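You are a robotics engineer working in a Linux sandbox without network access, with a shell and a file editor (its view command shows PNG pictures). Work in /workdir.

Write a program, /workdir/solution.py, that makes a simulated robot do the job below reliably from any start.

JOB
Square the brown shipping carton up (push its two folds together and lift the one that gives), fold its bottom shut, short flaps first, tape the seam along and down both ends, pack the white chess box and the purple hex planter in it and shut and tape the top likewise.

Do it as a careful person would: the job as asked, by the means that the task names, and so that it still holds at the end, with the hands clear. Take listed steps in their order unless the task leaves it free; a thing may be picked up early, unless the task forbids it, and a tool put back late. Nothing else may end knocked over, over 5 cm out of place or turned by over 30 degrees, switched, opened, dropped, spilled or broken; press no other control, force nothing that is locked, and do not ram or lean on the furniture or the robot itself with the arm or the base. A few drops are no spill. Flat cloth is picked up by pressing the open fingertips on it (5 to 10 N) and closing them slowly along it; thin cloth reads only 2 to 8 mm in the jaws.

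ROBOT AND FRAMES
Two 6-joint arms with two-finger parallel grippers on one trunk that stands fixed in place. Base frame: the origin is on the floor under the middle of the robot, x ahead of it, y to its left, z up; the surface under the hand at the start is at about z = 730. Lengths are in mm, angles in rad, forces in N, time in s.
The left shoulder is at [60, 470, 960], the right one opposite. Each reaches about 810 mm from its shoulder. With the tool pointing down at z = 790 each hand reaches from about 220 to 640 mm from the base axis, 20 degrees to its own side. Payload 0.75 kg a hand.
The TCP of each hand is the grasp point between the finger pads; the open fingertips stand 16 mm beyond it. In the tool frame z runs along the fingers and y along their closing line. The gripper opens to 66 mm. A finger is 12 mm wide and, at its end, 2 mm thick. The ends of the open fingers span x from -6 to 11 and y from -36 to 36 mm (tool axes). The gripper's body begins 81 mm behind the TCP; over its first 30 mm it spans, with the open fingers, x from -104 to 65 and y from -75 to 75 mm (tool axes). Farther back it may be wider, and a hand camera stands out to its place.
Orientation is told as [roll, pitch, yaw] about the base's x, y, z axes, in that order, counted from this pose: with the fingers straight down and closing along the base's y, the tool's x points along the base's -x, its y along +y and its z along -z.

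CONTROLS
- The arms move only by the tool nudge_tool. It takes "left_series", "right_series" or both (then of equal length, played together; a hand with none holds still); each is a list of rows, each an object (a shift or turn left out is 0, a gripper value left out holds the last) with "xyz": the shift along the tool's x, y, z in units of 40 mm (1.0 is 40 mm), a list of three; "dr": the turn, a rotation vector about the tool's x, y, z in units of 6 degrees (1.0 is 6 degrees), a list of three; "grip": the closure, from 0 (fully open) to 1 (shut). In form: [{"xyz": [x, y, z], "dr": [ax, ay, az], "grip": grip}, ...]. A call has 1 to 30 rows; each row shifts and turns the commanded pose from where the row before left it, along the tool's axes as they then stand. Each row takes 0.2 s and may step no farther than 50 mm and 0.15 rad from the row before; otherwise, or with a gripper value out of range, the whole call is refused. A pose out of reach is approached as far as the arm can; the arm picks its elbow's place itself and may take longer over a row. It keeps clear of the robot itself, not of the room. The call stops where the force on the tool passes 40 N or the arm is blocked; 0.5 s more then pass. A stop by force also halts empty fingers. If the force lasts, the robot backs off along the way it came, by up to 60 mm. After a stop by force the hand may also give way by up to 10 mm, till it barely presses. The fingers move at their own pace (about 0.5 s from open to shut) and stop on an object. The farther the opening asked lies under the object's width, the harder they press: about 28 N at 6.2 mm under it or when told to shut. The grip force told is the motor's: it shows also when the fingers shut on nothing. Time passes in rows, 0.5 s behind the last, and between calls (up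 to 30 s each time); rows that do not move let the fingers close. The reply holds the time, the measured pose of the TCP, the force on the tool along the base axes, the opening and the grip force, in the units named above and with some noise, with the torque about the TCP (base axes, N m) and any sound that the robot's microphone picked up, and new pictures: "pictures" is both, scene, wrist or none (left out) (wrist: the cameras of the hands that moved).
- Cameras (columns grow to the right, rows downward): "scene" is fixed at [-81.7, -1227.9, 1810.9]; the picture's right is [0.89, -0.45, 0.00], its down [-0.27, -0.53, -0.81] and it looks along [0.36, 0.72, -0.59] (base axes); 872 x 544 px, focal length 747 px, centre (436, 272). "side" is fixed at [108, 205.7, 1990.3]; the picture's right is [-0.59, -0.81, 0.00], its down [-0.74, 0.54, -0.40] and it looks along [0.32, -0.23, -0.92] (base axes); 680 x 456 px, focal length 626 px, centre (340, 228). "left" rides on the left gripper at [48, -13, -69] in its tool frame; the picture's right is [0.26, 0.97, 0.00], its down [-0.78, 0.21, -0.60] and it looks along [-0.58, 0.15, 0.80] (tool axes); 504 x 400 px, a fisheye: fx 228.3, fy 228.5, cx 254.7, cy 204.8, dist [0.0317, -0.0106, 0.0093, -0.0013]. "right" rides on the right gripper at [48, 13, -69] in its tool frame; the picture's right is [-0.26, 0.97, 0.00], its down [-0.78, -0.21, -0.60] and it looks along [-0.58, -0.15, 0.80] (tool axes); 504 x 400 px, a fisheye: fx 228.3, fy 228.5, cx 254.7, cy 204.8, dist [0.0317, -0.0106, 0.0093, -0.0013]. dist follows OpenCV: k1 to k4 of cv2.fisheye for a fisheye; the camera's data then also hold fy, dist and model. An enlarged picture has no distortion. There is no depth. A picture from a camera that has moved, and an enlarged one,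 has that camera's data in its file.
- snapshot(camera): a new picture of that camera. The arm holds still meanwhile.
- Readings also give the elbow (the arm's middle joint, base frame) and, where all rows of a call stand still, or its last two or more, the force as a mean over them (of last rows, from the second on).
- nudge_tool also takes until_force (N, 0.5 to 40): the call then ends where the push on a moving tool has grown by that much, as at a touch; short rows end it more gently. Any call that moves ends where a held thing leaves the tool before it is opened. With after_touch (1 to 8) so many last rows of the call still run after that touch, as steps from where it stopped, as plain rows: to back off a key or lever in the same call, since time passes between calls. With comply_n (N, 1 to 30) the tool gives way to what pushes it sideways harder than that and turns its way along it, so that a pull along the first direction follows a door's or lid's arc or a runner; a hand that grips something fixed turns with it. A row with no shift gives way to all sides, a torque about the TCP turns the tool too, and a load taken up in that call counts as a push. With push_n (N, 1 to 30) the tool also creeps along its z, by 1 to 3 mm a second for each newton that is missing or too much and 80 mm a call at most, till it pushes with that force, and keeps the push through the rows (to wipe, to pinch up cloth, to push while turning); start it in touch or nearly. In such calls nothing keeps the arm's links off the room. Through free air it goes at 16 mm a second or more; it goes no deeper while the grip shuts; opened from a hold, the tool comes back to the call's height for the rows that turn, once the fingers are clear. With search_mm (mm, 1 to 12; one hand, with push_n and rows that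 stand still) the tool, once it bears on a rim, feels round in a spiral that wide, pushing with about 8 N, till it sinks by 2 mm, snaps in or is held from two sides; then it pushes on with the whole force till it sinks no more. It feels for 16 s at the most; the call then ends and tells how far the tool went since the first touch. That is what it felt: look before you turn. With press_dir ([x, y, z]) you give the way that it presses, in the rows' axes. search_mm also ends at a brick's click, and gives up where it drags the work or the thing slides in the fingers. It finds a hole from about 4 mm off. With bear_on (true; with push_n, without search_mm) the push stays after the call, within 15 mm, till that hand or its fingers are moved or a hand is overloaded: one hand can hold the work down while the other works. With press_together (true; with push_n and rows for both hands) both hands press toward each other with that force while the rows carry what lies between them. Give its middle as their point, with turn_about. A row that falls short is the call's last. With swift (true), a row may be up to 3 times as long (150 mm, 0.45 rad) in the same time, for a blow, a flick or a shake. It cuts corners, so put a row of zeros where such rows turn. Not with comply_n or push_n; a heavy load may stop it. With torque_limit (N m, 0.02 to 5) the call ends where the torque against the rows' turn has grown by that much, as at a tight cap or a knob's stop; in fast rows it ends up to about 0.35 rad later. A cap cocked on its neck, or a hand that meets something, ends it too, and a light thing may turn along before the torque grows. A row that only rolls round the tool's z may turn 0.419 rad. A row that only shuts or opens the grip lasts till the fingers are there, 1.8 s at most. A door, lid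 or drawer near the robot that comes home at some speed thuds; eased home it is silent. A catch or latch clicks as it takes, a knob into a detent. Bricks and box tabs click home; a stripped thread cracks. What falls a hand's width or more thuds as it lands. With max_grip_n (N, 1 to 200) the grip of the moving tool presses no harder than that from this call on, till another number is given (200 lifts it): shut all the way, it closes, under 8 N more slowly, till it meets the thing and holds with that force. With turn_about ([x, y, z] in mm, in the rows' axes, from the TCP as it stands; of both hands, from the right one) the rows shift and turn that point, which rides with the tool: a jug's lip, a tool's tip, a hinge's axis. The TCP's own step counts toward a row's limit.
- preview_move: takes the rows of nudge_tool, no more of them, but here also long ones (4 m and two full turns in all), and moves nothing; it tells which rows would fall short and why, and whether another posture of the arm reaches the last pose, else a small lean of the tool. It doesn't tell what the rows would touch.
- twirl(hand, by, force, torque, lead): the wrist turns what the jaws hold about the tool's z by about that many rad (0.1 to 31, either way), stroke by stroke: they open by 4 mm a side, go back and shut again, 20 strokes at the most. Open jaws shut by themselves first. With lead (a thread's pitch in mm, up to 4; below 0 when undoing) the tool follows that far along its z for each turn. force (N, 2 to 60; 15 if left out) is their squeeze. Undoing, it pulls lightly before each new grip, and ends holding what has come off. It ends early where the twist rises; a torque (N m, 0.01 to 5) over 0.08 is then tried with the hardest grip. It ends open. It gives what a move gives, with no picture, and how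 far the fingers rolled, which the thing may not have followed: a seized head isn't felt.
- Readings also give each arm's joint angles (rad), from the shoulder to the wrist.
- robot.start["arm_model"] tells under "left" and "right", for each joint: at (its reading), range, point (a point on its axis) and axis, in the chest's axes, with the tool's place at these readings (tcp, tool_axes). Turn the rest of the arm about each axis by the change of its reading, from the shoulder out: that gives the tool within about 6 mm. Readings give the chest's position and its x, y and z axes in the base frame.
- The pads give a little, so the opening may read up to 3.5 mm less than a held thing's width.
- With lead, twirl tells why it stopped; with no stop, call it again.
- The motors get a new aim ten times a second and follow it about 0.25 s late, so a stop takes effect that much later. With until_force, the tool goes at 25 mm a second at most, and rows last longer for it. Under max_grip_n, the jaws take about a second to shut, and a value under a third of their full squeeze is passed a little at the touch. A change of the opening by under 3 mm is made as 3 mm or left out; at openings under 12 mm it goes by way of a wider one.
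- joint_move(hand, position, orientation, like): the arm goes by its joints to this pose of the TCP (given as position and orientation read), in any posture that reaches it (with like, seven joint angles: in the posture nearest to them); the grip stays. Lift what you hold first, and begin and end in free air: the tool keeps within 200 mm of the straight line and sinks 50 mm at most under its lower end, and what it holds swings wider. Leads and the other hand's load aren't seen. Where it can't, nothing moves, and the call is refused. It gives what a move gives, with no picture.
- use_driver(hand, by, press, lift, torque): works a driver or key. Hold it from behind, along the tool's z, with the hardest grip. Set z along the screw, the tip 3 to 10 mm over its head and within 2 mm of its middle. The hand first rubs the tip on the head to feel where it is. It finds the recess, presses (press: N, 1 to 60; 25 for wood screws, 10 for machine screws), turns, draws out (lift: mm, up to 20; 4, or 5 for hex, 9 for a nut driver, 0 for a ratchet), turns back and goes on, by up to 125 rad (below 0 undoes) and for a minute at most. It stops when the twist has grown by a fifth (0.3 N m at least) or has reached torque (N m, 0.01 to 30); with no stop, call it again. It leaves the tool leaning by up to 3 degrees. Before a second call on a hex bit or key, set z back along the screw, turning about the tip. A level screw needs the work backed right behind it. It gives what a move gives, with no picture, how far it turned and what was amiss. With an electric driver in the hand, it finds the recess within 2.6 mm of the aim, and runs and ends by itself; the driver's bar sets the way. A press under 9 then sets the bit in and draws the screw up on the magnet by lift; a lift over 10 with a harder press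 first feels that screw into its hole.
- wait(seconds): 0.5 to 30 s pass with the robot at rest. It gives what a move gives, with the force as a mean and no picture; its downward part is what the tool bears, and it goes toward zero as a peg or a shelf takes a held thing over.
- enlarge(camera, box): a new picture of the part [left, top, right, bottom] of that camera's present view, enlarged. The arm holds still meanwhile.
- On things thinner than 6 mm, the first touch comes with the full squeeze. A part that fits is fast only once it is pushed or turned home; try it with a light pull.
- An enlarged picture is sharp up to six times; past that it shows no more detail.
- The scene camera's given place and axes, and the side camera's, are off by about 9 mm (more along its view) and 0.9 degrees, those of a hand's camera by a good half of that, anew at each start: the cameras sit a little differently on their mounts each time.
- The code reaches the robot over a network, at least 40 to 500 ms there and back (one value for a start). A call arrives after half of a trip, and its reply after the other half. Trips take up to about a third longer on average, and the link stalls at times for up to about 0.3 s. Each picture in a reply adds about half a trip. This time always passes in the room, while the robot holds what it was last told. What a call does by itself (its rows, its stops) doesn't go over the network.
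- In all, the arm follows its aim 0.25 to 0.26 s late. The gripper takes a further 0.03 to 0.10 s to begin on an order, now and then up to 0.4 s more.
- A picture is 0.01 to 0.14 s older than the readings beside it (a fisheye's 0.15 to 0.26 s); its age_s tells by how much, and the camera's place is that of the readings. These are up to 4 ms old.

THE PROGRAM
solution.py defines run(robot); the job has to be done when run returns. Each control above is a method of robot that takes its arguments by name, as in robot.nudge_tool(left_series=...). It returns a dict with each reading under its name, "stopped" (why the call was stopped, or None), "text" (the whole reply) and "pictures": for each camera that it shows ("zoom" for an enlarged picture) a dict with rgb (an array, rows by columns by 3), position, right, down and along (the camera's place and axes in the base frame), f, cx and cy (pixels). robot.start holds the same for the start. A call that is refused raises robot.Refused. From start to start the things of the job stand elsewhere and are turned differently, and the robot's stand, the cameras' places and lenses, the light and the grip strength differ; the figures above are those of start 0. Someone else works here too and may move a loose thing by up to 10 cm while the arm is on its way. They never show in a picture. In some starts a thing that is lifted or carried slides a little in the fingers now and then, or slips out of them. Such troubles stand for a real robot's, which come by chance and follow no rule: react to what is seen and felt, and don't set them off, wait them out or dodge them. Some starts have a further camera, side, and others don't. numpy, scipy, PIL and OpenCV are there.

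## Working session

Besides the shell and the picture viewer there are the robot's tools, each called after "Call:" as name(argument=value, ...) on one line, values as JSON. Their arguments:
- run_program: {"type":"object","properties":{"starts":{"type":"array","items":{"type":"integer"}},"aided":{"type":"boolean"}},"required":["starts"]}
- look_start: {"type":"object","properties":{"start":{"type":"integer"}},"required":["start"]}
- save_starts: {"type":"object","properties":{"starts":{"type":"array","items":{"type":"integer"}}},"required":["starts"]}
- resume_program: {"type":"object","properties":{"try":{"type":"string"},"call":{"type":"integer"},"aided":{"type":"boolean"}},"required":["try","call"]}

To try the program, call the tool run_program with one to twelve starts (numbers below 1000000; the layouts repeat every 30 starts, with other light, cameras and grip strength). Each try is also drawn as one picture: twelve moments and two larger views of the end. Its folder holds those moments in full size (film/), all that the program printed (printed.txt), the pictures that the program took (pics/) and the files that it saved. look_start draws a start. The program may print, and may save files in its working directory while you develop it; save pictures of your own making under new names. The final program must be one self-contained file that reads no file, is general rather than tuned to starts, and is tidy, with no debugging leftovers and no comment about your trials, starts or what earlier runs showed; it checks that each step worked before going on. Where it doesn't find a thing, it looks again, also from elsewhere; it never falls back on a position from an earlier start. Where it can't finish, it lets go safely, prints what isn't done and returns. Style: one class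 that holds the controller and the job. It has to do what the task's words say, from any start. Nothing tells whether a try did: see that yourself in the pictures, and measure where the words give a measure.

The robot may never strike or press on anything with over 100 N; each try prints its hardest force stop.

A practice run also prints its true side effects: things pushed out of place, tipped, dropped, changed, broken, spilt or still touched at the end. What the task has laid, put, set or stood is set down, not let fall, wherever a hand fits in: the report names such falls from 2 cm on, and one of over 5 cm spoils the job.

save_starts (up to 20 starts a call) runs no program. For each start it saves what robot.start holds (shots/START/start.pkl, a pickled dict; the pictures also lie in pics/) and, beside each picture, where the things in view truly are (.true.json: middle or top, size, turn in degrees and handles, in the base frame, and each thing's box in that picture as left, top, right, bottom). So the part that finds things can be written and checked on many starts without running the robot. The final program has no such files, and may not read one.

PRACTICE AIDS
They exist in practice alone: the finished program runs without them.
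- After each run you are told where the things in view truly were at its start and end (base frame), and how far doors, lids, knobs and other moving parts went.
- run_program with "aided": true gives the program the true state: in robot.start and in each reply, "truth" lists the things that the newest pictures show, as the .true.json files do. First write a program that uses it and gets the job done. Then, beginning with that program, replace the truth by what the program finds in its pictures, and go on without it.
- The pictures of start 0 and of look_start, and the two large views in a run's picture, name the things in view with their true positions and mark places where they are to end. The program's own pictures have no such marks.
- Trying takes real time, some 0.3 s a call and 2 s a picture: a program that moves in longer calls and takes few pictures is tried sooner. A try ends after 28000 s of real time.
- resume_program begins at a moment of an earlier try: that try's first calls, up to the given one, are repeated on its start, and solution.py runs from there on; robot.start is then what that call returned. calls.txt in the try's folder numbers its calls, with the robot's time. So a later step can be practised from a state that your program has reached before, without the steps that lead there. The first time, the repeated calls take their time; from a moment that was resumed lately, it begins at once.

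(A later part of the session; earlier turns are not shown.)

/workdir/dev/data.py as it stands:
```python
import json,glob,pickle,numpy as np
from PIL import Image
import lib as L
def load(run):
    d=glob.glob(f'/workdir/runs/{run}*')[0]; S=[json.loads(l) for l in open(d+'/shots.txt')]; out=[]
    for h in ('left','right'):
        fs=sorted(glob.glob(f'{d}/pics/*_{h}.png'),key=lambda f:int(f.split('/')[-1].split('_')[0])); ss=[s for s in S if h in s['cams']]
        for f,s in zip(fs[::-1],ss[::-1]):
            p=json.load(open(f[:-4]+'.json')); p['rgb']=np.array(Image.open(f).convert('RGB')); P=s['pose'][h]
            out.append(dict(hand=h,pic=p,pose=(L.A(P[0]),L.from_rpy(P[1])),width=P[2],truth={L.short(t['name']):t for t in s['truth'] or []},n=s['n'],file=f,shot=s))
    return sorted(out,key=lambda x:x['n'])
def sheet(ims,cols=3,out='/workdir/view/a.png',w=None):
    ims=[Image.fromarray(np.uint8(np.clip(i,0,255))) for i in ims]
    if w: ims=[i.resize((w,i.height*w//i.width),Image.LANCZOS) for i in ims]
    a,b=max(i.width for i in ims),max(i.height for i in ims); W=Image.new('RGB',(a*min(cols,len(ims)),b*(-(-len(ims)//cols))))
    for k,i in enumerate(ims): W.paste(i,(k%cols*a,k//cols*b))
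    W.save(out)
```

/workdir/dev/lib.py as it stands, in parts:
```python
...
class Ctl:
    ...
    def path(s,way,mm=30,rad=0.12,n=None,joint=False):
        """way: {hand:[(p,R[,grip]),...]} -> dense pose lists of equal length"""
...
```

```bash
cd /workdir && cat dev/steps.py dev/gun.py && cat tests/common.py tests/v.py tests/t.py
```

```text
from lib import *
def square(c,top=140):
    for tr,hr,lagmax in ((.45,2,20),(.4,3,24),(.45,1,26),(.5,1,22)):
        C,u,v,a0=geo(c); B=C+u*140; Aa=C-u*210
        RL=frame(u*np.sin(.7)-Z*np.cos(.7),-u*np.cos(.7)-Z*np.sin(.7)); RR=frame(-u*np.sin(tr)-Z*np.cos(tr),-v)
        c.go(left=tip(Aa-u*14+Z*40,RL,1),right=tip(B+u*18+Z*40,RR,1))
        c.go(left=tip(Aa-u*14+Z*15,RL,1),right=tip(B+u*18+Z*15,RR,1),mm=15)
        t=touch(c,('left','right'))
        z0=c.pose('right')[0][2]; P=lambda:c.pose('right')[0]; lag=lambda:(P()-c.cmd['right'][0])@u
        c.go(right=(c.cmd['right'][0]+Z*(8+hr),None))
        o=f"tr{tr}:"
        for k in range(14):
            if lag()>lagmax-3: break
            d=min(9,lagmax-lag())
            c.go(right=(c.cmd['right'][0]-u*d+Z*np.clip((z0+hr-P()[2])*.7,-3,3),None),mm=10); o+=f" {P()[2]-z0:.0f}/{lag():.0f}"
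        p0=P().copy(); o+=' | lift'
        for k in range(8):
            c.go(right=(c.cmd['right'][0]-u*np.clip(lagmax-lag(),0,4)+Z*10,None),mm=5); o+=f" ({(p0-P())@u:.0f},{P()[2]-z0:.0f})/{lag():.0f} w{c.theta():.0f}"
            if lag()<8 or c.theta()>15: break
        log(o)
        if c.theta()>5: break
        c.go(left=(c.cmd['left'][0]+Z*20,None),right=[(P()+u*5+Z*5,None),(p0+u*25+Z*30,None)],mm=10)
    arc=lambda a,r=0:(p0+u*((140-r)*np.cos(a*D)-140)+Z*((140-r)*np.sin(a*D)-5),RR)
    for a,r in ((40,6),(60,8),(75,11),(86,15)):
        c.go(right=[arc(a-8,r),arc(a,r)],mm=8); c.bs(f'arc {a}')
    c.go(left=[(c.cmd['left'][0]+Z*12,None),(c.cmd['left'][0]-u*60+Z*50,None),(c.cmd['left'][0]-u*180+Z*120,None)],mm=20); c.bs('left off')
    for a in np.arange(100,top+1,10):
        c.go(right=arc(a,12),mm=8); c.bs(f'arc {a}')
    c.zoom('side',C+Z*30,200)
    c.go(right=[arc(a,4) for a in np.arange(top-10,94,-10)],mm=10); c.bs('back')
    c.go(right=(c.cmd['right'][0]+u*40+Z*70,None),mm=10); c.bs('off1')
    c.call('wait',seconds=3); c.bs('wait')
def hands_at(mid,u,rho,half,grip=0):
    """both hands on the end walls; u points from the left hand to the right"""
    f=np.cross(Z,u); x=-f*np.cos(rho*D)+Z*np.sin(rho*D); out={}
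    for h,s in (('left',1),('right',-1)):
        z=s*u; y=np.cross(z,x); tau=25*D*np.sin(rho*D)
        R=frame(z*np.cos(tau)-x*np.sin(tau),y)
        lead=max((R@A(a,0,16))@z for a in (-6,11))
        out[h]=(mid-z*(half+lead),R,grip)
    return out
def turn(c,cen,u,off,rho0,rho1,ext,end,squeeze=15):
    """cen: middle of the walls; off: grip point from it; ext: corner points from it; end: where the middle goes"""
    mid=cen+off; H=hands_at(mid,u,rho0,109+30)
    c.go(**{h:(c.cmd[h][0]*A(1,1,0)+Z*1000,None) for h in H})
    c.go(**{h:(p+Z*140-R[:,2]*30,R,g) for h,(p,R,g) in H.items()},joint=True)
    c.go(**H); H=hands_at(mid,u,rho0,109+10); c.go(**H,mm=10); settle(c,{h:t[0] for h,t in H.items()},tol=2); c.bs('at')
    bias={h:c.cmd[h][0]-H[h][0] for h in H}
    def go(mid,rho,half): return {h:(p+bias[h],R,g) for h,(p,R,g) in hands_at(mid,u,rho,half).items()}
    c.go(**go(mid,rho0,109-squeeze),mm=6); c.bs('squeezed')
    k=int(abs(rho1-rho0)/7.5); way=[]; ax=np.cross(-np.cross(Z,u),Z)
    for i in range(k+1):
        rho=rho0+(rho1-rho0)*i/k; M=rot(ax,(rho-rho0)*D); p=cen+(end-cen)*i/k
        p[2]=730+28-min((M@e)[2] for e in ext); way.append(go(p+M@off,rho,109-squeeze))
    c.go(**way[0],mm=8); c.bs('up')
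    for j in range(1,k+1,4):
        c.go(**{h:[w[h] for w in way[j:j+4]] for h in H},mm=12,rad=.07); c.bs('rolled')
    p[2]-=32
    c.go(**go(p+M@off,rho1,109-squeeze),mm=6); c.bs('down')
    c.go(**go(p+M@off,rho1,109+25),mm=6); c.bs('open')
    c.go(**{h:(t[0]+Z*130,t[1]) for h,t in go(p+M@off,rho1,109+70).items()}); c.bs('clear')
def flip1(c):
    cc,u,v,w=c.box(); u=unit(u*A(1,1,0)); v=np.cross(Z,u)
    turn(c,cc,u,Z*20,0,90,[a*120.5*v+b*74*Z for a in (-1,1) for b in (-1,1)],A(400,-70,0))
def stand(c,end,yaw,sg=1):
    """pinch the upper wall through the near opening and stand the tube on its far flaps"""
    cc,u,v,w=c.box(); u=unit(u*A(1,1,0)); v=np.cross(Z,u); th=c.theta()*D
    edge=cc+72*Z+70*np.cos(th)*u-120.5*v
    def hook(s,h,t):
        z=v*np.cos(t)-Z*np.sin(t); up=v*np.sin(t)+Z*np.cos(t)
        return (edge+v*s+Z*h-z*16+up*33,frame(z,sg*up),0)
    c.go(right=(c.cmd['right'][0]*A(1,1,0)+Z*1000,None),left=(A(350,250,1050),R0))
    c.go(right=hook(-18,70,.8),joint=True)
    c.go(right=hook(-18,-22,.7),mm=20); settle(c,{'right':hook(-18,-22,.7)[0]},tol=2); c.bs('before')
    bias=c.cmd['right'][0]-hook(-18,-22,.7)[0]
    c.go(right=[(p+bias,R) for p,R,g in (hook(10,-25,.6),hook(45,-26,.42),hook(80,-25,.25))],mm=15); c.bs('in')
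    c.go(right=(None,None,1),pictures='wrist'); c.bs('pinched')
    g=edge-cc+v*72; R=frame(v,sg*Z)
    ext=[a*120.5*v+b*74*Z for a in (-1,1) for b in (-1,1)]; way=[]; k=20
    for i in range(2,k+1):
        f=i/k; M=Rz(yaw*D*max(0,f*2-1))@rot(-u,90*D*min(1,f*2)); q=cc+(end-cc)*f
        q[2]=730+30-min((M@e)[2] for e in ext); way.append((q+M@g,M@R))
    for j in range(0,len(way),7): c.go(right=way[j:j+7],mm=25,rad=.14); c.bs('rolled')
    c.go(right=(way[-1][0]-Z*33,None),mm=8); c.bs('down')
    c.go(right=(None,None,.6)); c.go(right=(c.cmd['right'][0]+Z*105,None)); c.bs('clear')
def work(c):
    """middle of the rim, e along the seam toward the near left, n across toward the far left"""
    cc,u,v,w=c.box(); e=unit(u*A(1,1,0)); e*=np.sign(e@A(-.77,.64,0)); n=np.cross(e,Z)
    return A(cc[0],cc[1],cc[2]+50.5),e,n
def low(p,R,g=1,w=0):
    """TCP pose that puts the lowest edge of the fingertips at p"""
    x=min((-6,11),key=lambda a:(R@A(a,0,0))[2]) if abs(R[2,0])>.05 else 2.5
    return (p-R@A(x,0,16),R,g)
def best(h,p,z,y):
    return max((frame(z,s*y) for s in (1,-1)),key=lambda R:margin(ik(h,p,R)))
def fold(c,h,hinge,d,deep=-22,last=.87):
    """way: (inward, above hinge, tilt, grip) of the inner fingertip; d: inward"""
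    def P(s,hh,t,g,sg):
        z=-d*np.sin(t*D)-Z*np.cos(t*D); y=d*np.cos(t*D)-Z*np.sin(t*D)
        return {h:tip(hinge+d*s+Z*hh-y*33*(1-g),frame(z,sg*y),g)}
    way=[(-48,66,45,0),(-28,53,45,0),(-8,47,45,0),(16,38,45,0),(36,22,38,0),(45,5,22,0),(40,-10,8,0),(32,deep,0,0),(20,deep,0,.45),(8,deep,0,.75),(5,deep,0,last)]
    sg=max((1,-1),key=lambda sg:min(margin(ik(h,*P(*w,sg)[h][:2])) for w in way))
    p,R,g=P(*way[0],sg)[h]; c.bias={}
    c.go(**{h:(c.cmd[h][0]*A(1,1,0)+Z*max(c.cmd[h][0][2],p[2]+30),None)})
    c.go(**{h:(p+Z*40,R,g)},joint=True)
    follow(c,[P(*w,sg) for w in way],'fold',again=0)
    c.go(**{h:(None,None,.5)}); c.go(**{h:(c.cmd[h][0]+Z*115,None)}); c.bs('free')
def short_flaps(c):
    for sg,deep,last in ((1,-22,.87),(-1,-22,1)):
        o,e,n=work(c); fold(c,'right',o+sg*e*105-Z*4,-sg*e,deep,last)
def fold_long(c,h,hinge,d):
    def P(s,hh,t,g,sg,ga):
        k=Rz(ga*D)@d; z=-k*np.sin(t*D)-Z*np.cos(t*D); y=k*np.cos(t*D)-Z*np.sin(t*D)
        return {h:tip(hinge+d*s+Z*hh-y*33*(1-g),frame(z,sg*y),g)}
    way=[(-48,66,46,0),(-28,53,46,0),(-8,47,46,0),(14,38,45,0),(30,24,35,0),(43,11,25,0),(48,2,18,0)]
    sg,ga=max(((sg,ga) for sg in (1,-1) for ga in (0,-15,15,-30,30,-40,40)),key=lambda a:min(.15,min(margin(ik(h,*P(*w,*a)[h][:2])) for w in way))-abs(a[1])*1e-4)
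    log('oblique',ga); p,R,g=P(*way[0],sg,ga)[h]; c.bias={}
    c.go(**{h:(c.cmd[h][0]*A(1,1,0)+Z*max(c.cmd[h][0][2],p[2]+10),None)})
    c.go(**{h:(p+Z*22,R,g)},joint=True)
    follow(c,[P(*way[0],sg,ga)],'fold',again=1)
    follow(c,[P(*w,sg,ga) for w in way[1:]],'fold',again=0)
    follow(c,[P(*w,sg,ga) for w in ((44,30,18,0),(30,75,18,0))],'off',again=0)
def long_flaps(c):
    for sg in (-1,1):
        o,e,n=work(c); fold_long(c,'right',o+sg*n*70,-sg*n)
    c.go(right=(c.cmd['right'][0]+Z*30,None)); c.go(right=(A(400,-330,1050),R0),joint=True)
def hold(c):
    o,e,n=work(c); z=-e*np.sin(.65)-Z*np.cos(.65); R=best('left',o,z,n); c.bias={}; o=o+e*15
    P=lambda h,g=0:{'left':low(o+Z*h,R,g)}
    c.go(**P(90),joint=True)
    follow(c,[P(62)],'hold',again=2,tol=2); follow(c,[P(*w) for w in ((44,0),(34,.21),(22,.42),(12,.48),(3,.5),(0,.5))],'hold',again=0,lim=(18,15,34))
from lib import *
from scipy.optimize import least_squares
GRIP=A(-78,-28,24); ROLLER=A(106,-58,27)
def gunR(n,t,phi):
    gx=np.cos(phi*D)*n+np.sin(phi*D)*t; gy=np.sin(phi*D)*n-np.cos(phi*D)*t
    return np.column_stack([gx,gy,np.cross(gx,gy)])
def gunpose(c,p,n,t,phi):
    r,M=c.hold; R=gunR(n,t,phi)@M.T; return (p-R@r,R)
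def roller(c):
    p,R=c.pose('right'); return p+R@c.hold[0]
def gun_true(c):
    g=c.truth['blue tape gun']; G0=c.pose('right')[1]@c.hold[1]; d=A(g['handles'][0])-A(g['centre'])
    def f(w):
        G=Rot.from_rotvec(w).as_matrix()@G0
        return np.r_[G@A(-93.3,-18.4,0)-d,(np.arccos(G[2,2])/D-g['tilt'])*1.5,w*3]
    G=Rot.from_rotvec(least_squares(f,np.zeros(3)).x).as_matrix()@G0
    return A(g['centre'])+G@(A(35,9.6,-29)+ROLLER),G
def regrip(c):
    r,G=gun_true(c); p,R=c.pose('right'); c.hold=(R.T@(r-p),R.T@G)
def grep(c,tag):
    r,G=gun_true(c); p,R=c.pose('right'); e=rv((R@c.hold[1]).T@G)/D
    c.st(f"{tag} rol{I(r)} dr{I(r-roller(c))} rot{I(e)}{'' if 'blue tape gun' in c.fresh else '?'} lean{np.arcsin(G[2,2])/D:.0f} w{c.last['right_width']:.1f}",['right'])
def pick_gun(c,pre=22):
    c.go(right=(c.cmd['right'][0]*A(1,1,0)+Z*1020,None)); c.go(right=(A(450,-540,1000),R0),joint=True,pictures='wrist')
    g=c.truth['blue tape gun']; G=Rz(g['yaw']*D); hub=A(g['centre'])+G@A(29.7,9.6,0); hub[2]=730
    p=hub+G@GRIP
    def fits(R):
        Q=A([ik('right',p-R[:,2]*k,R) for k in (0,30,60)]); return min(map(margin,Q))>.08 and np.ptp(Q[:,5])<1
    R=next(R for R in (Rz(a*D)@G@Ry(-pre*D)@R0@Rz(np.pi) for a in (0,-2,2,-4,4,-6,6,-9,9)) if fits(R))
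    c.hold=(R.T@G@(ROLLER-GRIP),R.T@G); up=p-R[:,2]*60; q=ik('right',up,R); log('pick q',q,ik('right',p,R))
    c.go(right=(*fk('right',A(q[0],q[1]-.22,q[2]-.05,0,.75,np.sign(q[5])*2.9))[:2],.15),joint=True); c.go(right=(up,R),joint=True)
    settle(c,{'right':up},axes=(1,1,0))
    c.go(right=(c.cmd['right'][0]+R[:,2]*61,None),mm=15)
    c.go(right=(None,None,1),pictures='wrist'); grep(c,'grip')
    sg=np.sign(q[5])
    c.go(right=fk('right',A(q[0],q[1]-.15,q[2]-.05,q[3]*.5,q[4]+.1,sg*min(abs(q[5]),2.85)))[:2],joint=True,mm=12,pictures='wrist'); grep(c,'lifted')
    c.go(right=fk('right',A(-.1,-.05,1.6,0,1.0,sg*2.8))[:2],joint=True,pictures='both'); grep(c,'high'); regrip(c); log('hold',c.hold[0],rv(c.hold[1]))
    return p,R
from clear import *
def to_start(c,o,e):
    """bring the gun from above its home to beside the far end wall"""
    n=np.cross(e,Z); p,R=gunpose(c,o-e*(109+11.5+35)+Z*50,e,Z,-70); q=ik('right',p,R)
    way={'right':[fk('right',A(-.05,-.15,1.6,q[3]*.5,1.2,q[5]))[:2],(p,R)]}; P=c.path(way,joint=True)['right']
    log('transit',path_clear('right',P,c.hold,{'carton':(o-Z*60,A(109,74,64),np.column_stack([e,-n,Z]))},spheres('left',*c.cmd['left'])),q)
    c.go(**way,joint=True,pictures='both')
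def roll(c,pts,tag='roll',mm=8):
    """pts: (roller centre, into-surface normal, travel, phi, press)"""
    c.gb=getattr(c,'gb',np.zeros(3))
    for i,(p,n,t,phi,press) in enumerate(pts):
        T=gunpose(c,p+n*press+c.gb,n,t,phi)
        r=c.go(right=T,mm=mm,rad=.08); ro,G=gun_true(c); e=p-ro; gap=e@n
        c.gb=c.gb+.8*(e-n*gap)+n*(.8*gap if press==0 else max(0,gap-1.5)*.7)
        b=np.cross(n,t); ph=np.degrees(np.arctan2(G[:,0]@t,G[:,0]@n)); cc=c.box()[0]
        c.st(f"{tag}{i} gap{gap:.1f} along{-e@t:.0f} side{-e@b:.0f} phi{ph:.0f} ax({G[:,2]@n/D:.0f},{G[:,2]@t/D:.0f}){'' if 'blue tape gun' in c.fresh else '?'} w{c.last['right_width']:.1f} {c.angles()[:20]} c{I(cc[:2])}",['right'])
        x=[l for l in r['text'].split('\n') if 'sound' in l.lower() or 'hear' in l.lower()]
        if x: log(x)
        if r['stopped']: return False
    return True
def glide(c,pts,tag='g',mm=5,fix=(.5,.6,0),**kw):
    """one call through pts: (roller centre, into-surface normal, travel, phi, press); fix: gains (along, side, normal)"""
    r=c.go(right=[gunpose(c,p+n*press+c.gb,n,t,phi) for p,n,t,phi,press in pts],mm=mm,rad=.06,**kw)
    p,n,t,phi,press=pts[-1]; ro,G=gun_true(c); e=p-ro; b=np.cross(n,t)
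    c.gb=c.gb+sum(k*a*(e@a) for k,a in zip(fix,(t,b,n)))
    ph=np.degrees(np.arctan2(G[:,0]@t,G[:,0]@n)); cc=c.box()[0]
    x=[l for l in r['text'].split('\n') if 'heard' in l.lower()]
    c.st(f"{tag} gap{e@n:.1f} along{-e@t:.0f} side{-e@b:.0f} phi{ph:.0f} ax({G[:,2]@n/D:.0f},{G[:,2]@t/D:.0f}){'' if 'blue tape gun' in c.fresh else '?'} w{c.last['right_width']:.1f} {c.angles()[:18]} c{I(cc[:2])}",['right'])
    return not r['stopped']
def put_gun(c,centre,yaw,pre=22):
    G=Rz(yaw*D); hub=A(centre)+G@A(29.7,9.6,0); hub[2]=730; p=hub+G@GRIP; R=G@Ry(-pre*D)@R0@Rz(np.pi); up=p-R[:,2]*60; q=ik('right',up,R); sg=np.sign(q[5])
    W=[fk('right',A(-.05,-.15,1.6,.35,1.2,c.q('right')[5]))[:2],fk('right',A(-.1,-.05,1.6,0,1.0,sg*2.8))[:2]]
    c.go(right=W,joint=True,pictures='wrist'); grep(c,'high')
    c.go(right=fk('right',A(q[0],q[1]-.15,q[2]-.05,q[3]*.5,q[4]+.1,sg*min(abs(q[5]),2.85)))[:2],joint=True,mm=15); grep(c,'low')
    c.go(right=(p+Z*45,R),joint=True,mm=8); grep(c,'down')
    c.go(right=(p-Z*2,R),mm=8); grep(c,'down')
    c.go(right=(None,None,.2)); c.go(right=(up,R),mm=15); c.go(right=fk('right',A(q[0],q[1]-.22,q[2]-.05,0,.75,sg*2.9))[:2],joint=True,pictures='wrist'); log(c.truth['blue tape gun']['centre'],c.truth['blue tape gun']['yaw'])
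def work(c):
    cc,u,v,w=c.box(); e=unit(u*LEVEL); e*=np.sign(e@A(-.77,.64,0)); return cc+Z*50.5,e,np.cross(e,Z)
def tip(p,R,g=None,F=None): return Way(p-R[:,2]*16,R,g,F)
def rise(c,z,hands=HANDS): c.move(**{h:c.shifted(h,Z*max(0,z-c.goal[h].p[2])) for h in hands})
def clamp(mid,e,half,F=0,tau=65):
    out={}
    for h,s in (('left',-1),('right',1)):
        z=s*e; R=frame(z*cos(tau)-Z*sin(tau),np.cross(z,-Z)); out[h]=Way(mid-z*half-R@A(-6,0,16),R,1,z*F)
    return out
def lay(c,F=7):
    o,e,n=work(c); P=o-Z*22-n*48
    rise(c,1000); c.move(**clamp(P+Z*90,e,109+40),by_joints=True); c.move(**clamp(P,e,109+12),look=True); c.bs('at')
    c.move(**clamp(P,e,109),step=6); c.move(**clamp(P,e,109,F),step=8); c.bs('squeezed')
    for s,z in ((5,20),(10,40),(15,58),(25,45),(55,20),(85,-8),(100,-27)):
        c.move(**clamp(P+n*s+Z*z,e,109,F),step=8); c.bs(f'{s},{z}')
    P=P+n*s+Z*z
    c.move(**clamp(P,e,109)); c.move(**clamp(P,e,109+25),step=12); c.move(**clamp(P+Z*130,e,109+60),look=True); c.bs('clear')
def stand_ways(cc,v,th,end,yaw,sg=1):
    u=np.cross(v,Z); edge=cc+72*Z+70*cos(th)*u-120.5*v
    def hook(s,h,t):
        z=v*cos(t)-Z*sin(t); up=v*sin(t)+Z*cos(t); return Way(edge+v*s+Z*h-z*16+up*33,frame(z,sg*up),0)
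    enter=[hook(-18,70,46),hook(-18,-22,40),hook(10,-25,34),hook(45,-26,24),hook(80,-25,14)]
    g=edge-cc+v*72; R=frame(v,sg*Z); ext=[a*120.5*v+b*74*Z for a in (-1,1) for b in (-1,1)]; way=[]; k=20
    for i in range(2,k+1):
        f=i/k; M=turn(Z,yaw*max(0,f*2-1))@turn(-u,90*min(1,f*2)); q=cc+(end-cc)*f
        q[2]=730+30-min((M@e)[2] for e in ext); way.append(Way(q+M@g,M@R))
    return enter,way
def vee(mid,az,rho,back=0,F=0,gap=25,tau=20):
    """az: of the diagonal, right to left; rho: 90 at the start, -90 at the end"""
    d=toward(az); f=np.cross(d,Z); x=-f*cos(rho)+Z*sin(rho); out={}
    for h,s in (('left',-1),('right',1)):
        z=s*d; y=np.cross(z,x); t=tau*sin(rho); R=frame(z*cos(t)-x*sin(t),y)
        p=mid-z*(131.7-gap*cos(22.4)+back)+y*gap*sin(22.4)*SG
        out[h]=Way(p-R@A(2.5+8.5*np.clip(t/9,-1,1),0,16),R,1-gap/33,z*F)
    return out
SG=1
def flip(c,end=A(380,0,0),F=11):
    o,e,n=work(c); cen=o-Z*62; az=heading(e)-34.2
    H=vee(cen+Z*110,az,90,65,tau=35); rise(c,1000); c.move(**H,by_joints=True)
    c.move(**vee(cen,az,90,35),look=True); c.bs('at')
    H=vee(cen,az,90)
    for h,w in H.items(): log(h,[I(np.array([e,n,Z])@(w.p+w.R@A(11,s*25,16)-cen)) for s in (1,-1)])
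    c.move(**H,step=8); c.bs('touch'); c.move(**vee(cen,az,90,0,F),step=8,look=True); c.bs('squeezed')
    up=cen+Z*28; e2=A(end[0],end[1],up[2])
    W=[[(up,az,90)],[(up+(e2-up)*f,az+(90-az)*f,90) for f in (.25,.5,.75,1)]]
    T=[(A(end[0],end[1],730+28+max(108*cos(90-rho),-71*cos(90-rho),71)+122*abs(cos(rho))*(1 if rho>0 else .8)),90,rho) for rho in np.arange(82.5,-91,-7.5)]
    T=[(A(end[0],end[1],730+28+max(max(108*cos(90-rho),-71*cos(90-rho))+122*abs(cos(rho)),140 if abs(rho)<50 else 0)),90,rho) for rho in np.arange(82.5,-91,-7.5)]
    W+=[T[:6],T[6:12],T[12:18],T[18:]]
    for ws in W:
        P=[vee(*w,0,F) for w in ws]; ok=c.move(**{h:[p[h] for p in P] for h in H},step=25)
        c.bs(f'{I(ws[-1][0])}{I(ws[-1][1:])} ')
        if not ok: return
    m=A(end[0],end[1],730+8+50.5+12)
    c.move(**vee(m-Z*4,90,-90,0,F),step=6); c.bs('down')
    c.move(**vee(m-Z*2,90,-90)); c.move(**vee(m,90,-90,40),step=10); c.bs('open')
    c.move(**vee(m+Z*150,90,-90,70,tau=35)); c.call('snapshot',camera='side'); c.bs('clear')
def test(c):
    c.anchor(); rng=np.random.default_rng(3); cc=c.box()[0]; cc[2]=735
    park={'left':Way(A(300,380,1050),DOWN),'right':Way(A(300,-480,1050),DOWN)}
    c.move(**{h:c.shifted(h,Z*(1050-c.goal[h].p[2])) for h in HANDS}); c.move(**park,by_joints=True)
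    for h in HANDS:
        k=0; sg=1 if h=='right' else -1; cam=A(48,13*sg,-69); look=A(-.7,-.15*sg,.65)
        while k<16:
            R=spin(rng.uniform(-1,1,3)*A(.8,.8,0))@turn(Z,rng.uniform(-170,170))@DOWN
            d=R@unit(look)
            if d[2]>-.7: continue
            p=cc+rng.uniform(-30,30,3)*LEVEL-d*rng.uniform(230,330)-R@cam
            w=Way(p,R); wr=p-200*R[:,2]
            if c.margin(h,[w])<.15 or p[2]<880 or wr[2]<930 or max(p[0],wr[0])>500 or min(p[0],wr[0])<200 or (wr[1]<-300 if h=='left' else wr[1]>200): continue
            P=[c.between(h,c.goal[h],w,f/10,True) for f in range(11)]
            if min(x.p[2] for x in P)<870 or max(x.p[0] for x in P)>520 or min(x.p[0] for x in P)<200: continue
            c.move(**{h:w},by_joints=True); c.call('snapshot',camera=h); k+=1
            if k%4==0:
                q=c.joints(h,p,R); dq=c.lead[h]/c.FRICTION*.08
                c.move(**{h:[Way(*c.forward(h,q+dq)),w]},by_joints=True); c.call('snapshot',camera=h)
        c.move(**{h:park[h]},by_joints=True)
```

```bash
cd /workdir && cat dev/lib.py dev/clear.py dev/cam.py; ls runs | tail -20; nproc; free -g
```

```text
import numpy as np, json, time, pickle, os
from scipy.spatial.transform import Rotation as Rot
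np.set_printoptions(precision=2, suppress=True, linewidth=200)
A=lambda *a: np.array(a if len(a)>1 else a[0],float)
R0=np.diag([-1.,1,-1])
D=np.pi/180
def unit(v): v=np.asarray(v,float); return v/np.linalg.norm(v)
def rot(axis,ang): return Rot.from_rotvec(unit(axis)*ang).as_matrix()
def Rz(a): return rot([0,0,1],a)
def Ry(a): return rot([0,1,0],a)
def Rx(a): return rot([1,0,0],a)
def from_rpy(o): return Rot.from_euler('xyz',o).as_matrix()@R0
def to_rpy(R): return Rot.from_matrix(R@R0).as_euler('xyz')
def rv(R): return Rot.from_matrix(R).as_rotvec()
def frame(z,y):
    z=unit(z); y=np.asarray(y,float); y=unit(y-z*(y@z)); return np.column_stack([np.cross(y,z),y,z])
SH={'left':A(60,470,960),'right':A(60,-470,960)}
LO=A(-3.054,-1.815,0.035,-3.054,-1.832,-3.054); HI=A(3.054,1.2217,3.106,3.054,2.199,3.054)
L1,L2,L3,OFF=305.94,300.,200.,0.1974
def fk(h,q):
    s=1 if h=='right' else -1
    R=Rz(s*q[0]); el=SH[h]+R@Ry(q[1]+OFF)@A(0,0,L1)
    R=R@Ry(q[1]+q[2]); w=el+R@A(0,0,L2)
    R=R@Rz(s*q[3])@Ry(q[4])@Rz(s*q[5])
    return w+R[:,2]*L3,R,el,w
def ik(h,p,R,near=None):
    s=1 if h=='right' else -1
    w=p-R[:,2]*L3-SH[h]; az=np.arctan2(w[1],w[0]); r=np.hypot(w[0],w[1]); d=np.linalg.norm(w)
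    c=(d*d-L1*L1-L2*L2)/(2*L1*L2)
    if abs(c)>1: return None
    e=np.arccos(c); a=np.arctan2(r,w[2])-np.arctan2(L2*np.sin(e),L1+L2*np.cos(e))
    q2=a-OFF; q3=e+OFF
    M=(Rz(az)@Ry(q2+q3)).T@R
    b=np.arccos(np.clip(M[2,2],-1,1)); al=np.arctan2(M[1,2],M[0,2]); ga=np.arctan2(M[2,1],-M[2,0])
    wrap=lambda x:(x+np.pi)%(2*np.pi)-np.pi
    sols=[A(s*az,q2,q3,s*al,b,s*ga),A(s*az,q2,q3,s*wrap(al+np.pi),-b,s*wrap(ga+np.pi))]
    if near is None: return sols[0]
    return min(sols,key=lambda q:np.abs(q-near).sum())
def margin(q): return -9 if q is None else min((q-LO).min(),(HI-q).min())
def short(n): return n.replace('brown shipping carton ','').replace(' flap','')
Z=A(0,0,1); X=A(1,0,0); Y=A(0,1,0)
def I(v): return '('+','.join(str(int(round(x))) for x in v)+')'
def log(*a):
    with open('log.txt','a') as f: print(*a,file=f)
def tip(p,R,g=None): return (p-R[:,2]*16,R,g)
def true_box(t):
    th=2.
    for k in ('left wall','right wall'):
        if k in t: th=t[k]['now']
    if 'back wall' in t: th=180-t['back wall']['now']
    a=th*D; d=A(np.cos(a),0,np.sin(a)); n=A(-np.sin(a),0,np.cos(a))
    W={'front':(A(105,0,0),-Z,50.5),'left':(70*d,n,46.6),'right':(210*X+70*d,-n,46.6),'back':(140*d+105*X,Z,50.5)}
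    P=[];Q=[]
    for k,(cc,o,hh) in W.items():
        nm='brown shipping carton' if k=='front' else k+' wall'
        if nm in t: P.append(cc+1.9*o); Q.append(t[nm]['centre'])
        for e,sg in (('bottom',-1),('top',1)):
            f=t.get(k+' '+e)
            if f:
                ph=f['now']*D; pv=cc+1.9*o+sg*hh*Y
                P.append(pv); Q.append(f['pivot']); P.append(pv+35.3*(sg*np.cos(ph)*Y-np.sin(ph)*o)); Q.append(f['centre'])
    if len(P)<3: return A(0,0,0),X,Y,Z,th
    P=A(P);Q=A(Q); R=Rot.align_vectors(Q-Q.mean(0),P-P.mean(0))[0].as_matrix()
    return Q.mean(0)+R@(105*X+70*d-P.mean(0)),R[:,0],R[:,1],R[:,2],th
def geo(c):
    cc,u,v,w=c.box(); th=c.theta(); C=cc+105*u-70*(np.cos(th*D)*u+np.sin(th*D)*w); C[2]=730
    v=unit(v*A(1,1,0)); return C,np.cross(v,Z),v,th
class Ctl:
    def __init__(s,robot):
        s.r=robot; s.last=dict(robot.start); s.truth={}; s.take(robot.start); s.n=0
        s.cmd={h:s.pose(h) for h in SH}; s.t0=time.time(); s.states=[]
        if s.last['clock']>0:
            import glob
            L=[x for f in sorted(glob.glob('/workdir/runs/*/states.pkl'))[-14:] for x in pickle.load(open(f,'rb'))]
            d=lambda x:abs(x[0]-s.last['clock'])+.2*sum(np.linalg.norm(x[1][h]-s.pose(h)[0]) for h in SH)
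            pass
            if L and d(min(L,key=d))<4: x=min(L[::-1],key=d); s.__dict__.update(x[2]); log('state restored',round(d(x),1))
    def keep(s):
        import copy
        s.states.append((s.last['clock'],{h:s.pose(h)[0] for h in SH},copy.deepcopy({k:v for k,v in s.__dict__.items() if k in ('cmd','hold','gb','bias','home','mem')})))
        pickle.dump(s.states,open('states.pkl','wb'))
    def take(s,r):
        for k,v in r.items():
            if k!='pictures': s.last[k]=v
        for t in r.get('truth',[]) or []: s.truth[short(t['name'])]=t
        if r.get('truth'): s.fresh={short(t['name']):t for t in r['truth']}
        for l in r.get('text','').split('\n'):
            if l.startswith('heard'): log('   ',l,f"t={r['clock']:.1f}")
        s.pics=r.get('pictures',{}) or {}
        return r
    def pose(s,h): return A(s.last[h+'_position']),from_rpy(s.last[h+'_orientation'])
    def q(s,h): return np.delete(A(s.last[h+'_joint angles']),2)
    def force(s,h): return A(s.last[h+'_force'])
    def call(s,name,**k):
        s.n+=1; s.keep()
        return s.take(getattr(s.r,name)(**k))
    def st(s,tag='',hands=('left','right')):
        out=f"[{s.n} t={s.last['clock']:.1f}] {tag}"
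        for h in hands:
            p,R=s.pose(h); pc,Rc=s.cmd[h]
            out+=f" |{h[0]} p{I(p)} e{I(p-pc)} F{I(s.force(h))}"
            a=np.linalg.norm(rv(R@Rc.T))/D
            if a>3: out+=f' a{a:.0f}'
        log(out, (s.last.get('stopped') or '')[:90])
    def angles(s):
        g=lambda k:f"{s.truth[k]['now']:.0f}" if k in s.fresh else '?'
        return f'w{s.theta():.0f}'+' B['+' '.join(g(k+' bottom') for k in ('left','right','front','back'))+'] T['+' '.join(g(k+' top') for k in ('left','right','front','back'))+']'
    def box(s):
        """true centre and axes (u: left->right, v: bottom->top, w: front->back)"""
        return true_box(s.fresh)[:4]
    def theta(s): return true_box(s.fresh)[4]
    def bs(s,tag):
        c,u,v,w=s.box(); s.st(f"{tag} {s.angles()} c{I(c)} u{I(u*100)} v{I(v*100)}")
    def path(s,way,mm=30,rad=0.12,n=None,joint=False):
        """way: {hand:[(p,R[,grip]),...]} -> dense pose lists of equal length"""
        out={h:[] for h in way}; cur={h:s.cmd[h] for h in way}
        for i in range(max(len(w) for w in way.values())):
            tg={h:(w[i] if i<len(w) and w[i] is not None else cur[h]) for h,w in way.items()}
            tg={h:((cur[h][0] if t[0] is None else A(t[0])),(cur[h][1] if t[1] is None else t[1]))+tuple(t[2:]) for h,t in tg.items()}
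            if joint:
                Q={h:(ik(h,*cur[h]),ik(h,*t[:2])) for h,t in tg.items()}
                for h,(a,b) in Q.items():
                    if margin(b)<0.01: raise RuntimeError(f'{h} cannot reach {I(tg[h][0])} z{I(tg[h][1][:,2]*100)} q={b}')
                k=1
                while True:
                    PP={h:[fk(h,a+(b-a)*j/k)[:2] for j in range(k+1)] for h,(a,b) in Q.items()}
                    if all(np.linalg.norm(x[0]-y[0])<=mm and np.linalg.norm(rv(x[1].T@y[1]))<=rad for L in PP.values() for x,y in zip(L,L[1:])) and all(np.abs(b-a).max()/k<.25 for a,b in Q.values()): break
                    k+=1
                for h,t in tg.items(): out[h]+=[x+tuple(t[2:]) for x in PP[h][1:]]; cur[h]=t[:2]
                continue
            k=n or max(1,*[int(np.ceil(max(np.linalg.norm(t[0]-cur[h][0])/mm,np.linalg.norm(rv(cur[h][1].T@t[1]))/rad)-1e-6)) for h,t in tg.items()])
            for h,t in tg.items():
                p0,Ra=cur[h][:2]; w=rv(Ra.T@t[1])
                for j in range(1,k+1):
                    out[h].append((p0+(t[0]-p0)*j/k,Ra@Rot.from_rotvec(w*j/k).as_matrix())+tuple(t[2:]))
                cur[h]=t[:2]
        return out
    def rows(s,start,poses):
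        p,R=start; rows=[]
        for t in poses:
            row={'xyz':(R.T@(t[0]-p)/40).tolist(),'dr':(rv(R.T@t[1])/(6*D)).tolist()}
            if len(t)>2 and t[2] is not None: row['grip']=float(t[2])
            rows.append(row); p,R=t[:2]
        return rows
    def go(s,left=None,right=None,mm=30,rad=0.12,n=None,joint=False,**kw):
        way={h:(w if isinstance(w,list) else [w]) for h,w in (('left',left),('right',right)) if w is not None}
        P=s.path(way,mm,rad,n,joint); N=len(next(iter(P.values())))
        for h in P:
            q=s.q(h)
            for t in P[h]:
                q0,q=q,ik(h,t[0],t[1])
                if margin(q)<0.01 or np.abs(q-q0).max()>1.0: raise RuntimeError(f'{h} cannot reach {I(t[0])} z{I(t[1][:,2]*100)} q={q} from {q0}')
        for i in range(0,N,30):
            a={h+'_series':s.rows(s.cmd[h],P[h][i:i+30]) for h in P}
            k=dict(kw)
            if i+30<N: k.pop('pictures',None)
            r=s.call('nudge_tool',**a,**k)
            for h in P: s.cmd[h]=P[h][i:i+30][-1][:2]
            if 'out of reach' in r['text'] or 'fell short' in r['text']:
                log('SHORT',[l for l in r['text'].split('\n') if 'reach' in l or 'short' in l]); r['stopped']=r['stopped'] or 'short'
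            if r['stopped']:
                for h in P: s.cmd[h]=s.pose(h)
                break
        s.keep()
        with open('lag.txt','a') as f:
            for h in P: print(json.dumps([h,ik(h,*s.cmd[h]).tolist(),s.q(h).tolist(),list(s.last[h+'_force']),list(s.last[h+'_torque'])]),file=f)
        return r
    def zoom(s,cam,pt,half=200):
        c=s.r.start['pictures'].get(cam) if cam not in getattr(s,'cams',{}) else s.cams[cam]
        if c is None:
            c=s.call('snapshot',camera=cam)['pictures'][cam]; s.cams=getattr(s,'cams',{}); s.cams[cam]=c
        d=A(pt)-c['position']; z=d@c['along']; u=c['cx']+c['f']*(d@c['right'])/z; v=c['cy']+c['f']*(d@c['down'])/z
        H,W=c['rgb'].shape[:2]; b=min(half*c['f']/z,H/2-1); a=min(b*W/H,W/2-1)
        u=np.clip(u,a,W-a); v=np.clip(v,b,H-b)
        return s.call('enlarge',camera=cam,box=[int(u-a),int(v-b),int(u+a),int(v+b)])
def lowz(p,R,w=0):
    """height of the fingertips' lowest corner"""
    return min((p+R@A(x,y,16))[2] for x in (-6,11) for y in (-w/2-2,w/2+2))
def touch(c,hands,z0=730):
    """lower the hands till each rests lightly on the surface; gives the read height of its lowest corner there"""
    out={}; lag={}
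    for h in hands: lag[h]=(c.pose(h)[0]-c.cmd[h][0])[2]
    for k in range(12):
        todo=[h for h in hands if h not in out]
        if not todo: break
        before={h:c.pose(h)[0][2] for h in todo}
        c.go(**{h:(c.cmd[h][0]-Z*4,None) for h in todo})
        for h in todo:
            if before[h]-c.pose(h)[0][2]<1.8 and (c.pose(h)[0]-c.cmd[h][0])[2]>2:
                out[h]=lowz(*c.pose(h),c.last[h+'_width'])-z0
    return out
def settle(c,tg,tol=1.2,tries=4,axes=(1,1,1)):
    """tg {hand: TCP position}: shift the commands till the readings are there"""
    for k in range(tries):
        e={h:(p-c.pose(h)[0])*A(axes) for h,p in tg.items()}
        e={h:v for h,v in e.items() if np.linalg.norm(v)>tol}
        if not e: break
        c.go(**{h:(c.cmd[h][0]+v,None) for h,v in e.items()})
def limit(h,p,b,lim):
    r=unit((p-SH[h])*A(1,1,0)); M=np.array([r,np.cross(Z,r),Z]); lim=A(lim)
    return M.T@np.clip(M@b,-lim,lim)
def follow(c,way,tag='',lim=(18,55,28),tol=3,again=1,mm=12,show=True,**kw):
    """way: list of {hand: (p,R,grip)}; the commands lead by what the readings lag"""
    c.bias=getattr(c,'bias',{})
    for i,w in enumerate(way):
        for k in range(again+1):
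            r=c.go(**{h:(t[0]+c.bias.get(h,0),)+tuple(t[1:]) for h,t in w.items()},mm=mm,**kw)
            err=0
            for h,t in w.items():
                e=t[0]-c.pose(h)[0]; err=max(err,np.linalg.norm(e))
                c.bias[h]=limit(h,t[0],c.bias.get(h,0)+.9*e,lim)
            if err<tol or r['stopped']: break
        if show: c.bs(f"{tag}{i} err{err:.0f} "+' '.join(f"w{c.last[h+'_width']:.0f}/{c.last[h+'_grip_force']:.0f}" for h in w))
        if r['stopped']: return False
    return True
KP=A(43,265,227,10.4,37.1,10.4)
def jac(h,q,at=A(0,0,0)):
    p,R=fk(h,q)[:2]; J=[]
    for i in range(6):
        d=np.zeros(6); d[i]=1e-5; p2,R2=fk(h,q+d)[:2]; J.append(np.r_[(p2+R2@at-p-R@at)/1e-2,rv(R2@R.T)/1e-5])
    return A(J).T
def loaded(h,p,R,F,at=A(2,0,16)):
    """the pose to command so that the point `at` pushes with F when the tool is at (p,R)"""
    q=ik(h,p,R); return fk(h,q+jac(h,q,at)[:3].T@F/KP)[:2]
from lib import *
HAND=[((2,0,0),18),((0,22,-40),24),((0,-22,-40),24),((0,58,-92),24),((0,-58,-92),24),((0,0,-95),28),((54,0,-85),18),((-82,0,-105),34),((0,0,-145),38),((0,0,-200),42)]
GUN=[((106,-58,14),17),((106,-58,40),17),((0,0,27),58),((82,-30,27),26),((55,-50,10),25),((-80,-28,29),18),((-125,-28,29),18),((-172,-28,29),18)]
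def spheres(h,p,R,hold=None,ROLLER=A(106,-58,27)):
    S=[(p+R@A(a),r,'hand%d'%i) for i,(a,r) in enumerate(HAND)]
    q=ik(h,p,R)
    if q is not None:
        _,_,el,w=fk(h,q); S+=[(w+(el-w)*f,45,'fore') for f in (.2,.4,.6,.8,1)]+[(el+(SH[h]-el)*f,50,'upper') for f in (.25,.5,.75)]
    if hold: S+=[(p+R@(hold[0]+hold[1]@(A(a)-ROLLER)),r,'gun%d'%i) for i,(a,r) in enumerate(GUN)]
    return S
def boxd(p,cen,half,M=np.eye(3)):
    d=np.abs(M.T@(p-cen))-half; return np.linalg.norm(np.maximum(d,0))+min(d.max(),0)
ROOM={'table':(A(400,0,630),A(600,900,100)),'platform':(A(-100,0,700),A(290,900,135)),'leaflet':(A(770,-210,860),A(155,230,137))}
def clearance(S,boxes={},other=[]):
    out={}
    for k,b in {**ROOM,**boxes}.items(): out[k]=min((round(boxd(p,*b)-r),n) for p,r,n in S)
    if other: out['arm']=min((round(np.linalg.norm(p-p2)-r-r2),n+'/'+n2) for p,r,n in S for p2,r2,n2 in other)
    return out
def path_clear(h,poses,hold=None,boxes={},other=[]):
    L=[clearance(spheres(h,t[0],t[1],hold),boxes,other) for t in poses]
    return {k:min(l[k] for l in L) for k in L[0]}
import numpy as np, cv2, json
from lib import *
from PIL import Image
def loadpic(f):
    c=json.load(open(f[:-4]+'.json')); c['rgb']=np.array(Image.open(f).convert('RGB'))
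    for k in ('position','right','down','along'): c[k]=A(c[k])
    return c
def project(c,P):
    d=(np.asarray(P,float)-c['position'])@np.column_stack([c['right'],c['down'],c['along']])
    if c.get('model')=='fisheye':
        r=np.hypot(d[...,0],d[...,1])+1e-9; t=np.arctan2(r,d[...,2]); k=c['dist']; t2=t*t
        s=t*(1+t2*(k[0]+t2*(k[1]+t2*(k[2]+t2*k[3]))))/r
        return np.stack([c['cx']+c['f']*s*d[...,0],c['cy']+c['fy']*s*d[...,1]],-1)
    return np.stack([c['cx']+c['f']*d[...,0]/d[...,2],c['cy']+c.get('fy',c['f'])*d[...,1]/d[...,2]],-1)
def draw(c,segs,out,scale=2,col=(255,0,0),im=None):
    if im is None: im=cv2.resize(c['rgb'],None,fx=scale,fy=scale,interpolation=cv2.INTER_CUBIC)
    for a,b in segs:
        p=(project(c,np.linspace(a,b,16))+.5)*scale-.5
        cv2.polylines(im,[np.int32(p*8)],False,col,1,cv2.LINE_AA,3)
    if out: Image.fromarray(im).save(out)
    return im
053_start2
054_start2
055_start2
056_start2
057_start2
057_start3
057_start5
057_start6
058_start2
059_start2
060_start2
061_start2
062_start2
063_start2
064_start0
064_start15
064_start2
064_start20
064_start29
064_start6
2
               total        used        free      shared  buff/cache   available
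Mem:               3           0           3           0           0           3
Swap:              0           0           0
```

View /workdir/start0/pics/000_scene.png

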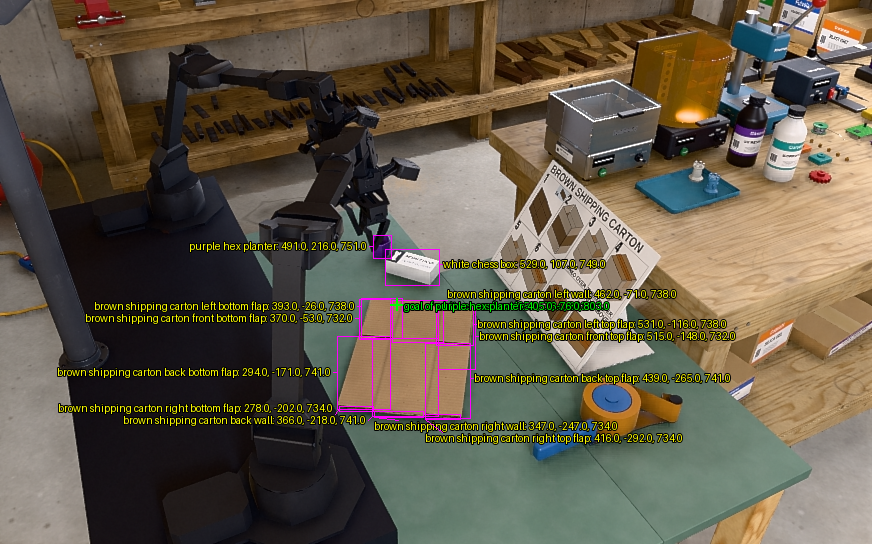

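```bash
cd /workdir && cat > /tmp/a.py <<'E'
import sys; sys.path.insert(0,'/workdir/dev')
from data import *
D=load('064_start2')
print(len(D)); print(D[0]['pic'].keys()); print(json.dumps(D[0]['truth'])[:2500])
sheet([d['pic']['rgb'] for d in D[::4]][:9],3)
E
python3 /tmp/a.py; ls runs/064_start2 runs/064_start2/film | head -40
```

```text
40
dict_keys(['position', 'right', 'down', 'along', 'f', 'cx', 'cy', 'fy', 'dist', 'model', 'age_s', 'rgb'])
{"white chess box": {"name": "white chess box", "centre": [481.0, 171.0, 749.0], "size": [120.0, 52.0, 38.0], "yaw": 139.0, "tilt": 0, "foot_top_z": [730.0, 768.0]}, "inside": {"name": "brown shipping carton inside", "top": [384.0, -79.0, 803.0], "size": [198.0, 128.0], "yaw": -98.0}, "purple hex planter": {"name": "purple hex planter", "centre": [409.0, 283.0, 751.0], "size": [56.0, 48.0, 42.0], "yaw": 148.0, "tilt": 0, "foot_top_z": [730.0, 772.0]}, "front bottom": {"name": "brown shipping carton front bottom flap", "centre": [342.0, -73.0, 732.0], "handles": [[320.0, -36.0, 732.0]], "moves": "turns", "axis": [0.14, 0.99, 0.0], "pivot": [378.0, -78.0, 732.0], "now": 0.0, "shut_open": [90.0, 0.0]}, "left bottom": {"name": "brown shipping carton left bottom flap", "centre": [351.0, -39.0, 738.0], "handles": [[321.0, -57.0, 739.0]], "moves": "turns", "axis": [-0.14, -0.99, 0.03], "pivot": [386.0, -44.0, 738.0], "now": 0.0, "shut_open": [90.0, 0.0]}, "back bottom": {"name": "brown shipping carton back bottom flap", "centre": [323.0, -212.0, 741.0], "handles": [[292.0, -242.0, 741.0]], "moves": "turns", "axis": [-0.14, -0.99, 0.0], "pivot": [359.0, -217.0, 741.0], "now": 0.0, "shut_open": [90.0, 0.0]}, "left wall": {"name": "brown shipping carton left wall", "centre": [433.0, -50.0, 738.0], "moves": "turns", "axis": [-0.99, 0.14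, 0.0], "pivot": [423.0, -119.0, 739.0], "now": 2.0, "shut_open": [90.0, 0.0]}, "back wall": {"name": "brown shipping carton back wall", "centre": [409.0, -223.0, 741.0], "moves": "turns", "axis": [-0.99, 0.14, 0.0], "pivot": [394.0, -328.0, 739.0], "now": 178.0, "shut_open": [90.0, 0.0]}, "right bottom": {"name": "brown shipping carton right bottom flap", "centre": [322.0, -247.0, 734.0], "handles": [[298.0, -221.0, 733.0]], "moves": "turns", "axis": [0.14, 0.99, -0.03], "pivot": [358.0, -252.0, 734.0], "now": -0.0, "shut_open": [90.0, 0.0]}, "right wall": {"name": "brown shipping carton right wall", "centre": [404.0, -258.0, 734.0], "moves": "turns", "axis": [-0.99, 0.14, 0.0], "pivot": [413.0, -189.0, 733.0], "now": 2.0, "shut_open": [90.0, 0.0]}, "left top": {"name": "brown shipping carton left top flap", "centre": [514.0, -61.0, 738.0], "handles": [[541.0, -65.0, 738.0]], "moves": "turns", "axis": [0.14, 0.99, -0.03], "pivot": [479.0, -56.0, 738.0], "now": 0.0, "shut_open": [90.0, 0.0]}, "front top": {"name": "brown shipping carton front top flap", "centre": [513.0, -97.0, 732.0], "handles": [[540.0, -100.0, 732.0]], "moves": "tur
runs/064_start2:
calls.txt
film
film.png
log.txt
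pics
printed.txt
shots.txt
solution.py

runs/064_start2/film:
00_0s.png
01_17s.png
02_35s.png
03_52s.png
04_67s.png
05_80s.png
06_102s.png
07_114s.png
08_127s.png
09_143s.png
10_176s.png
11_187s.png
```

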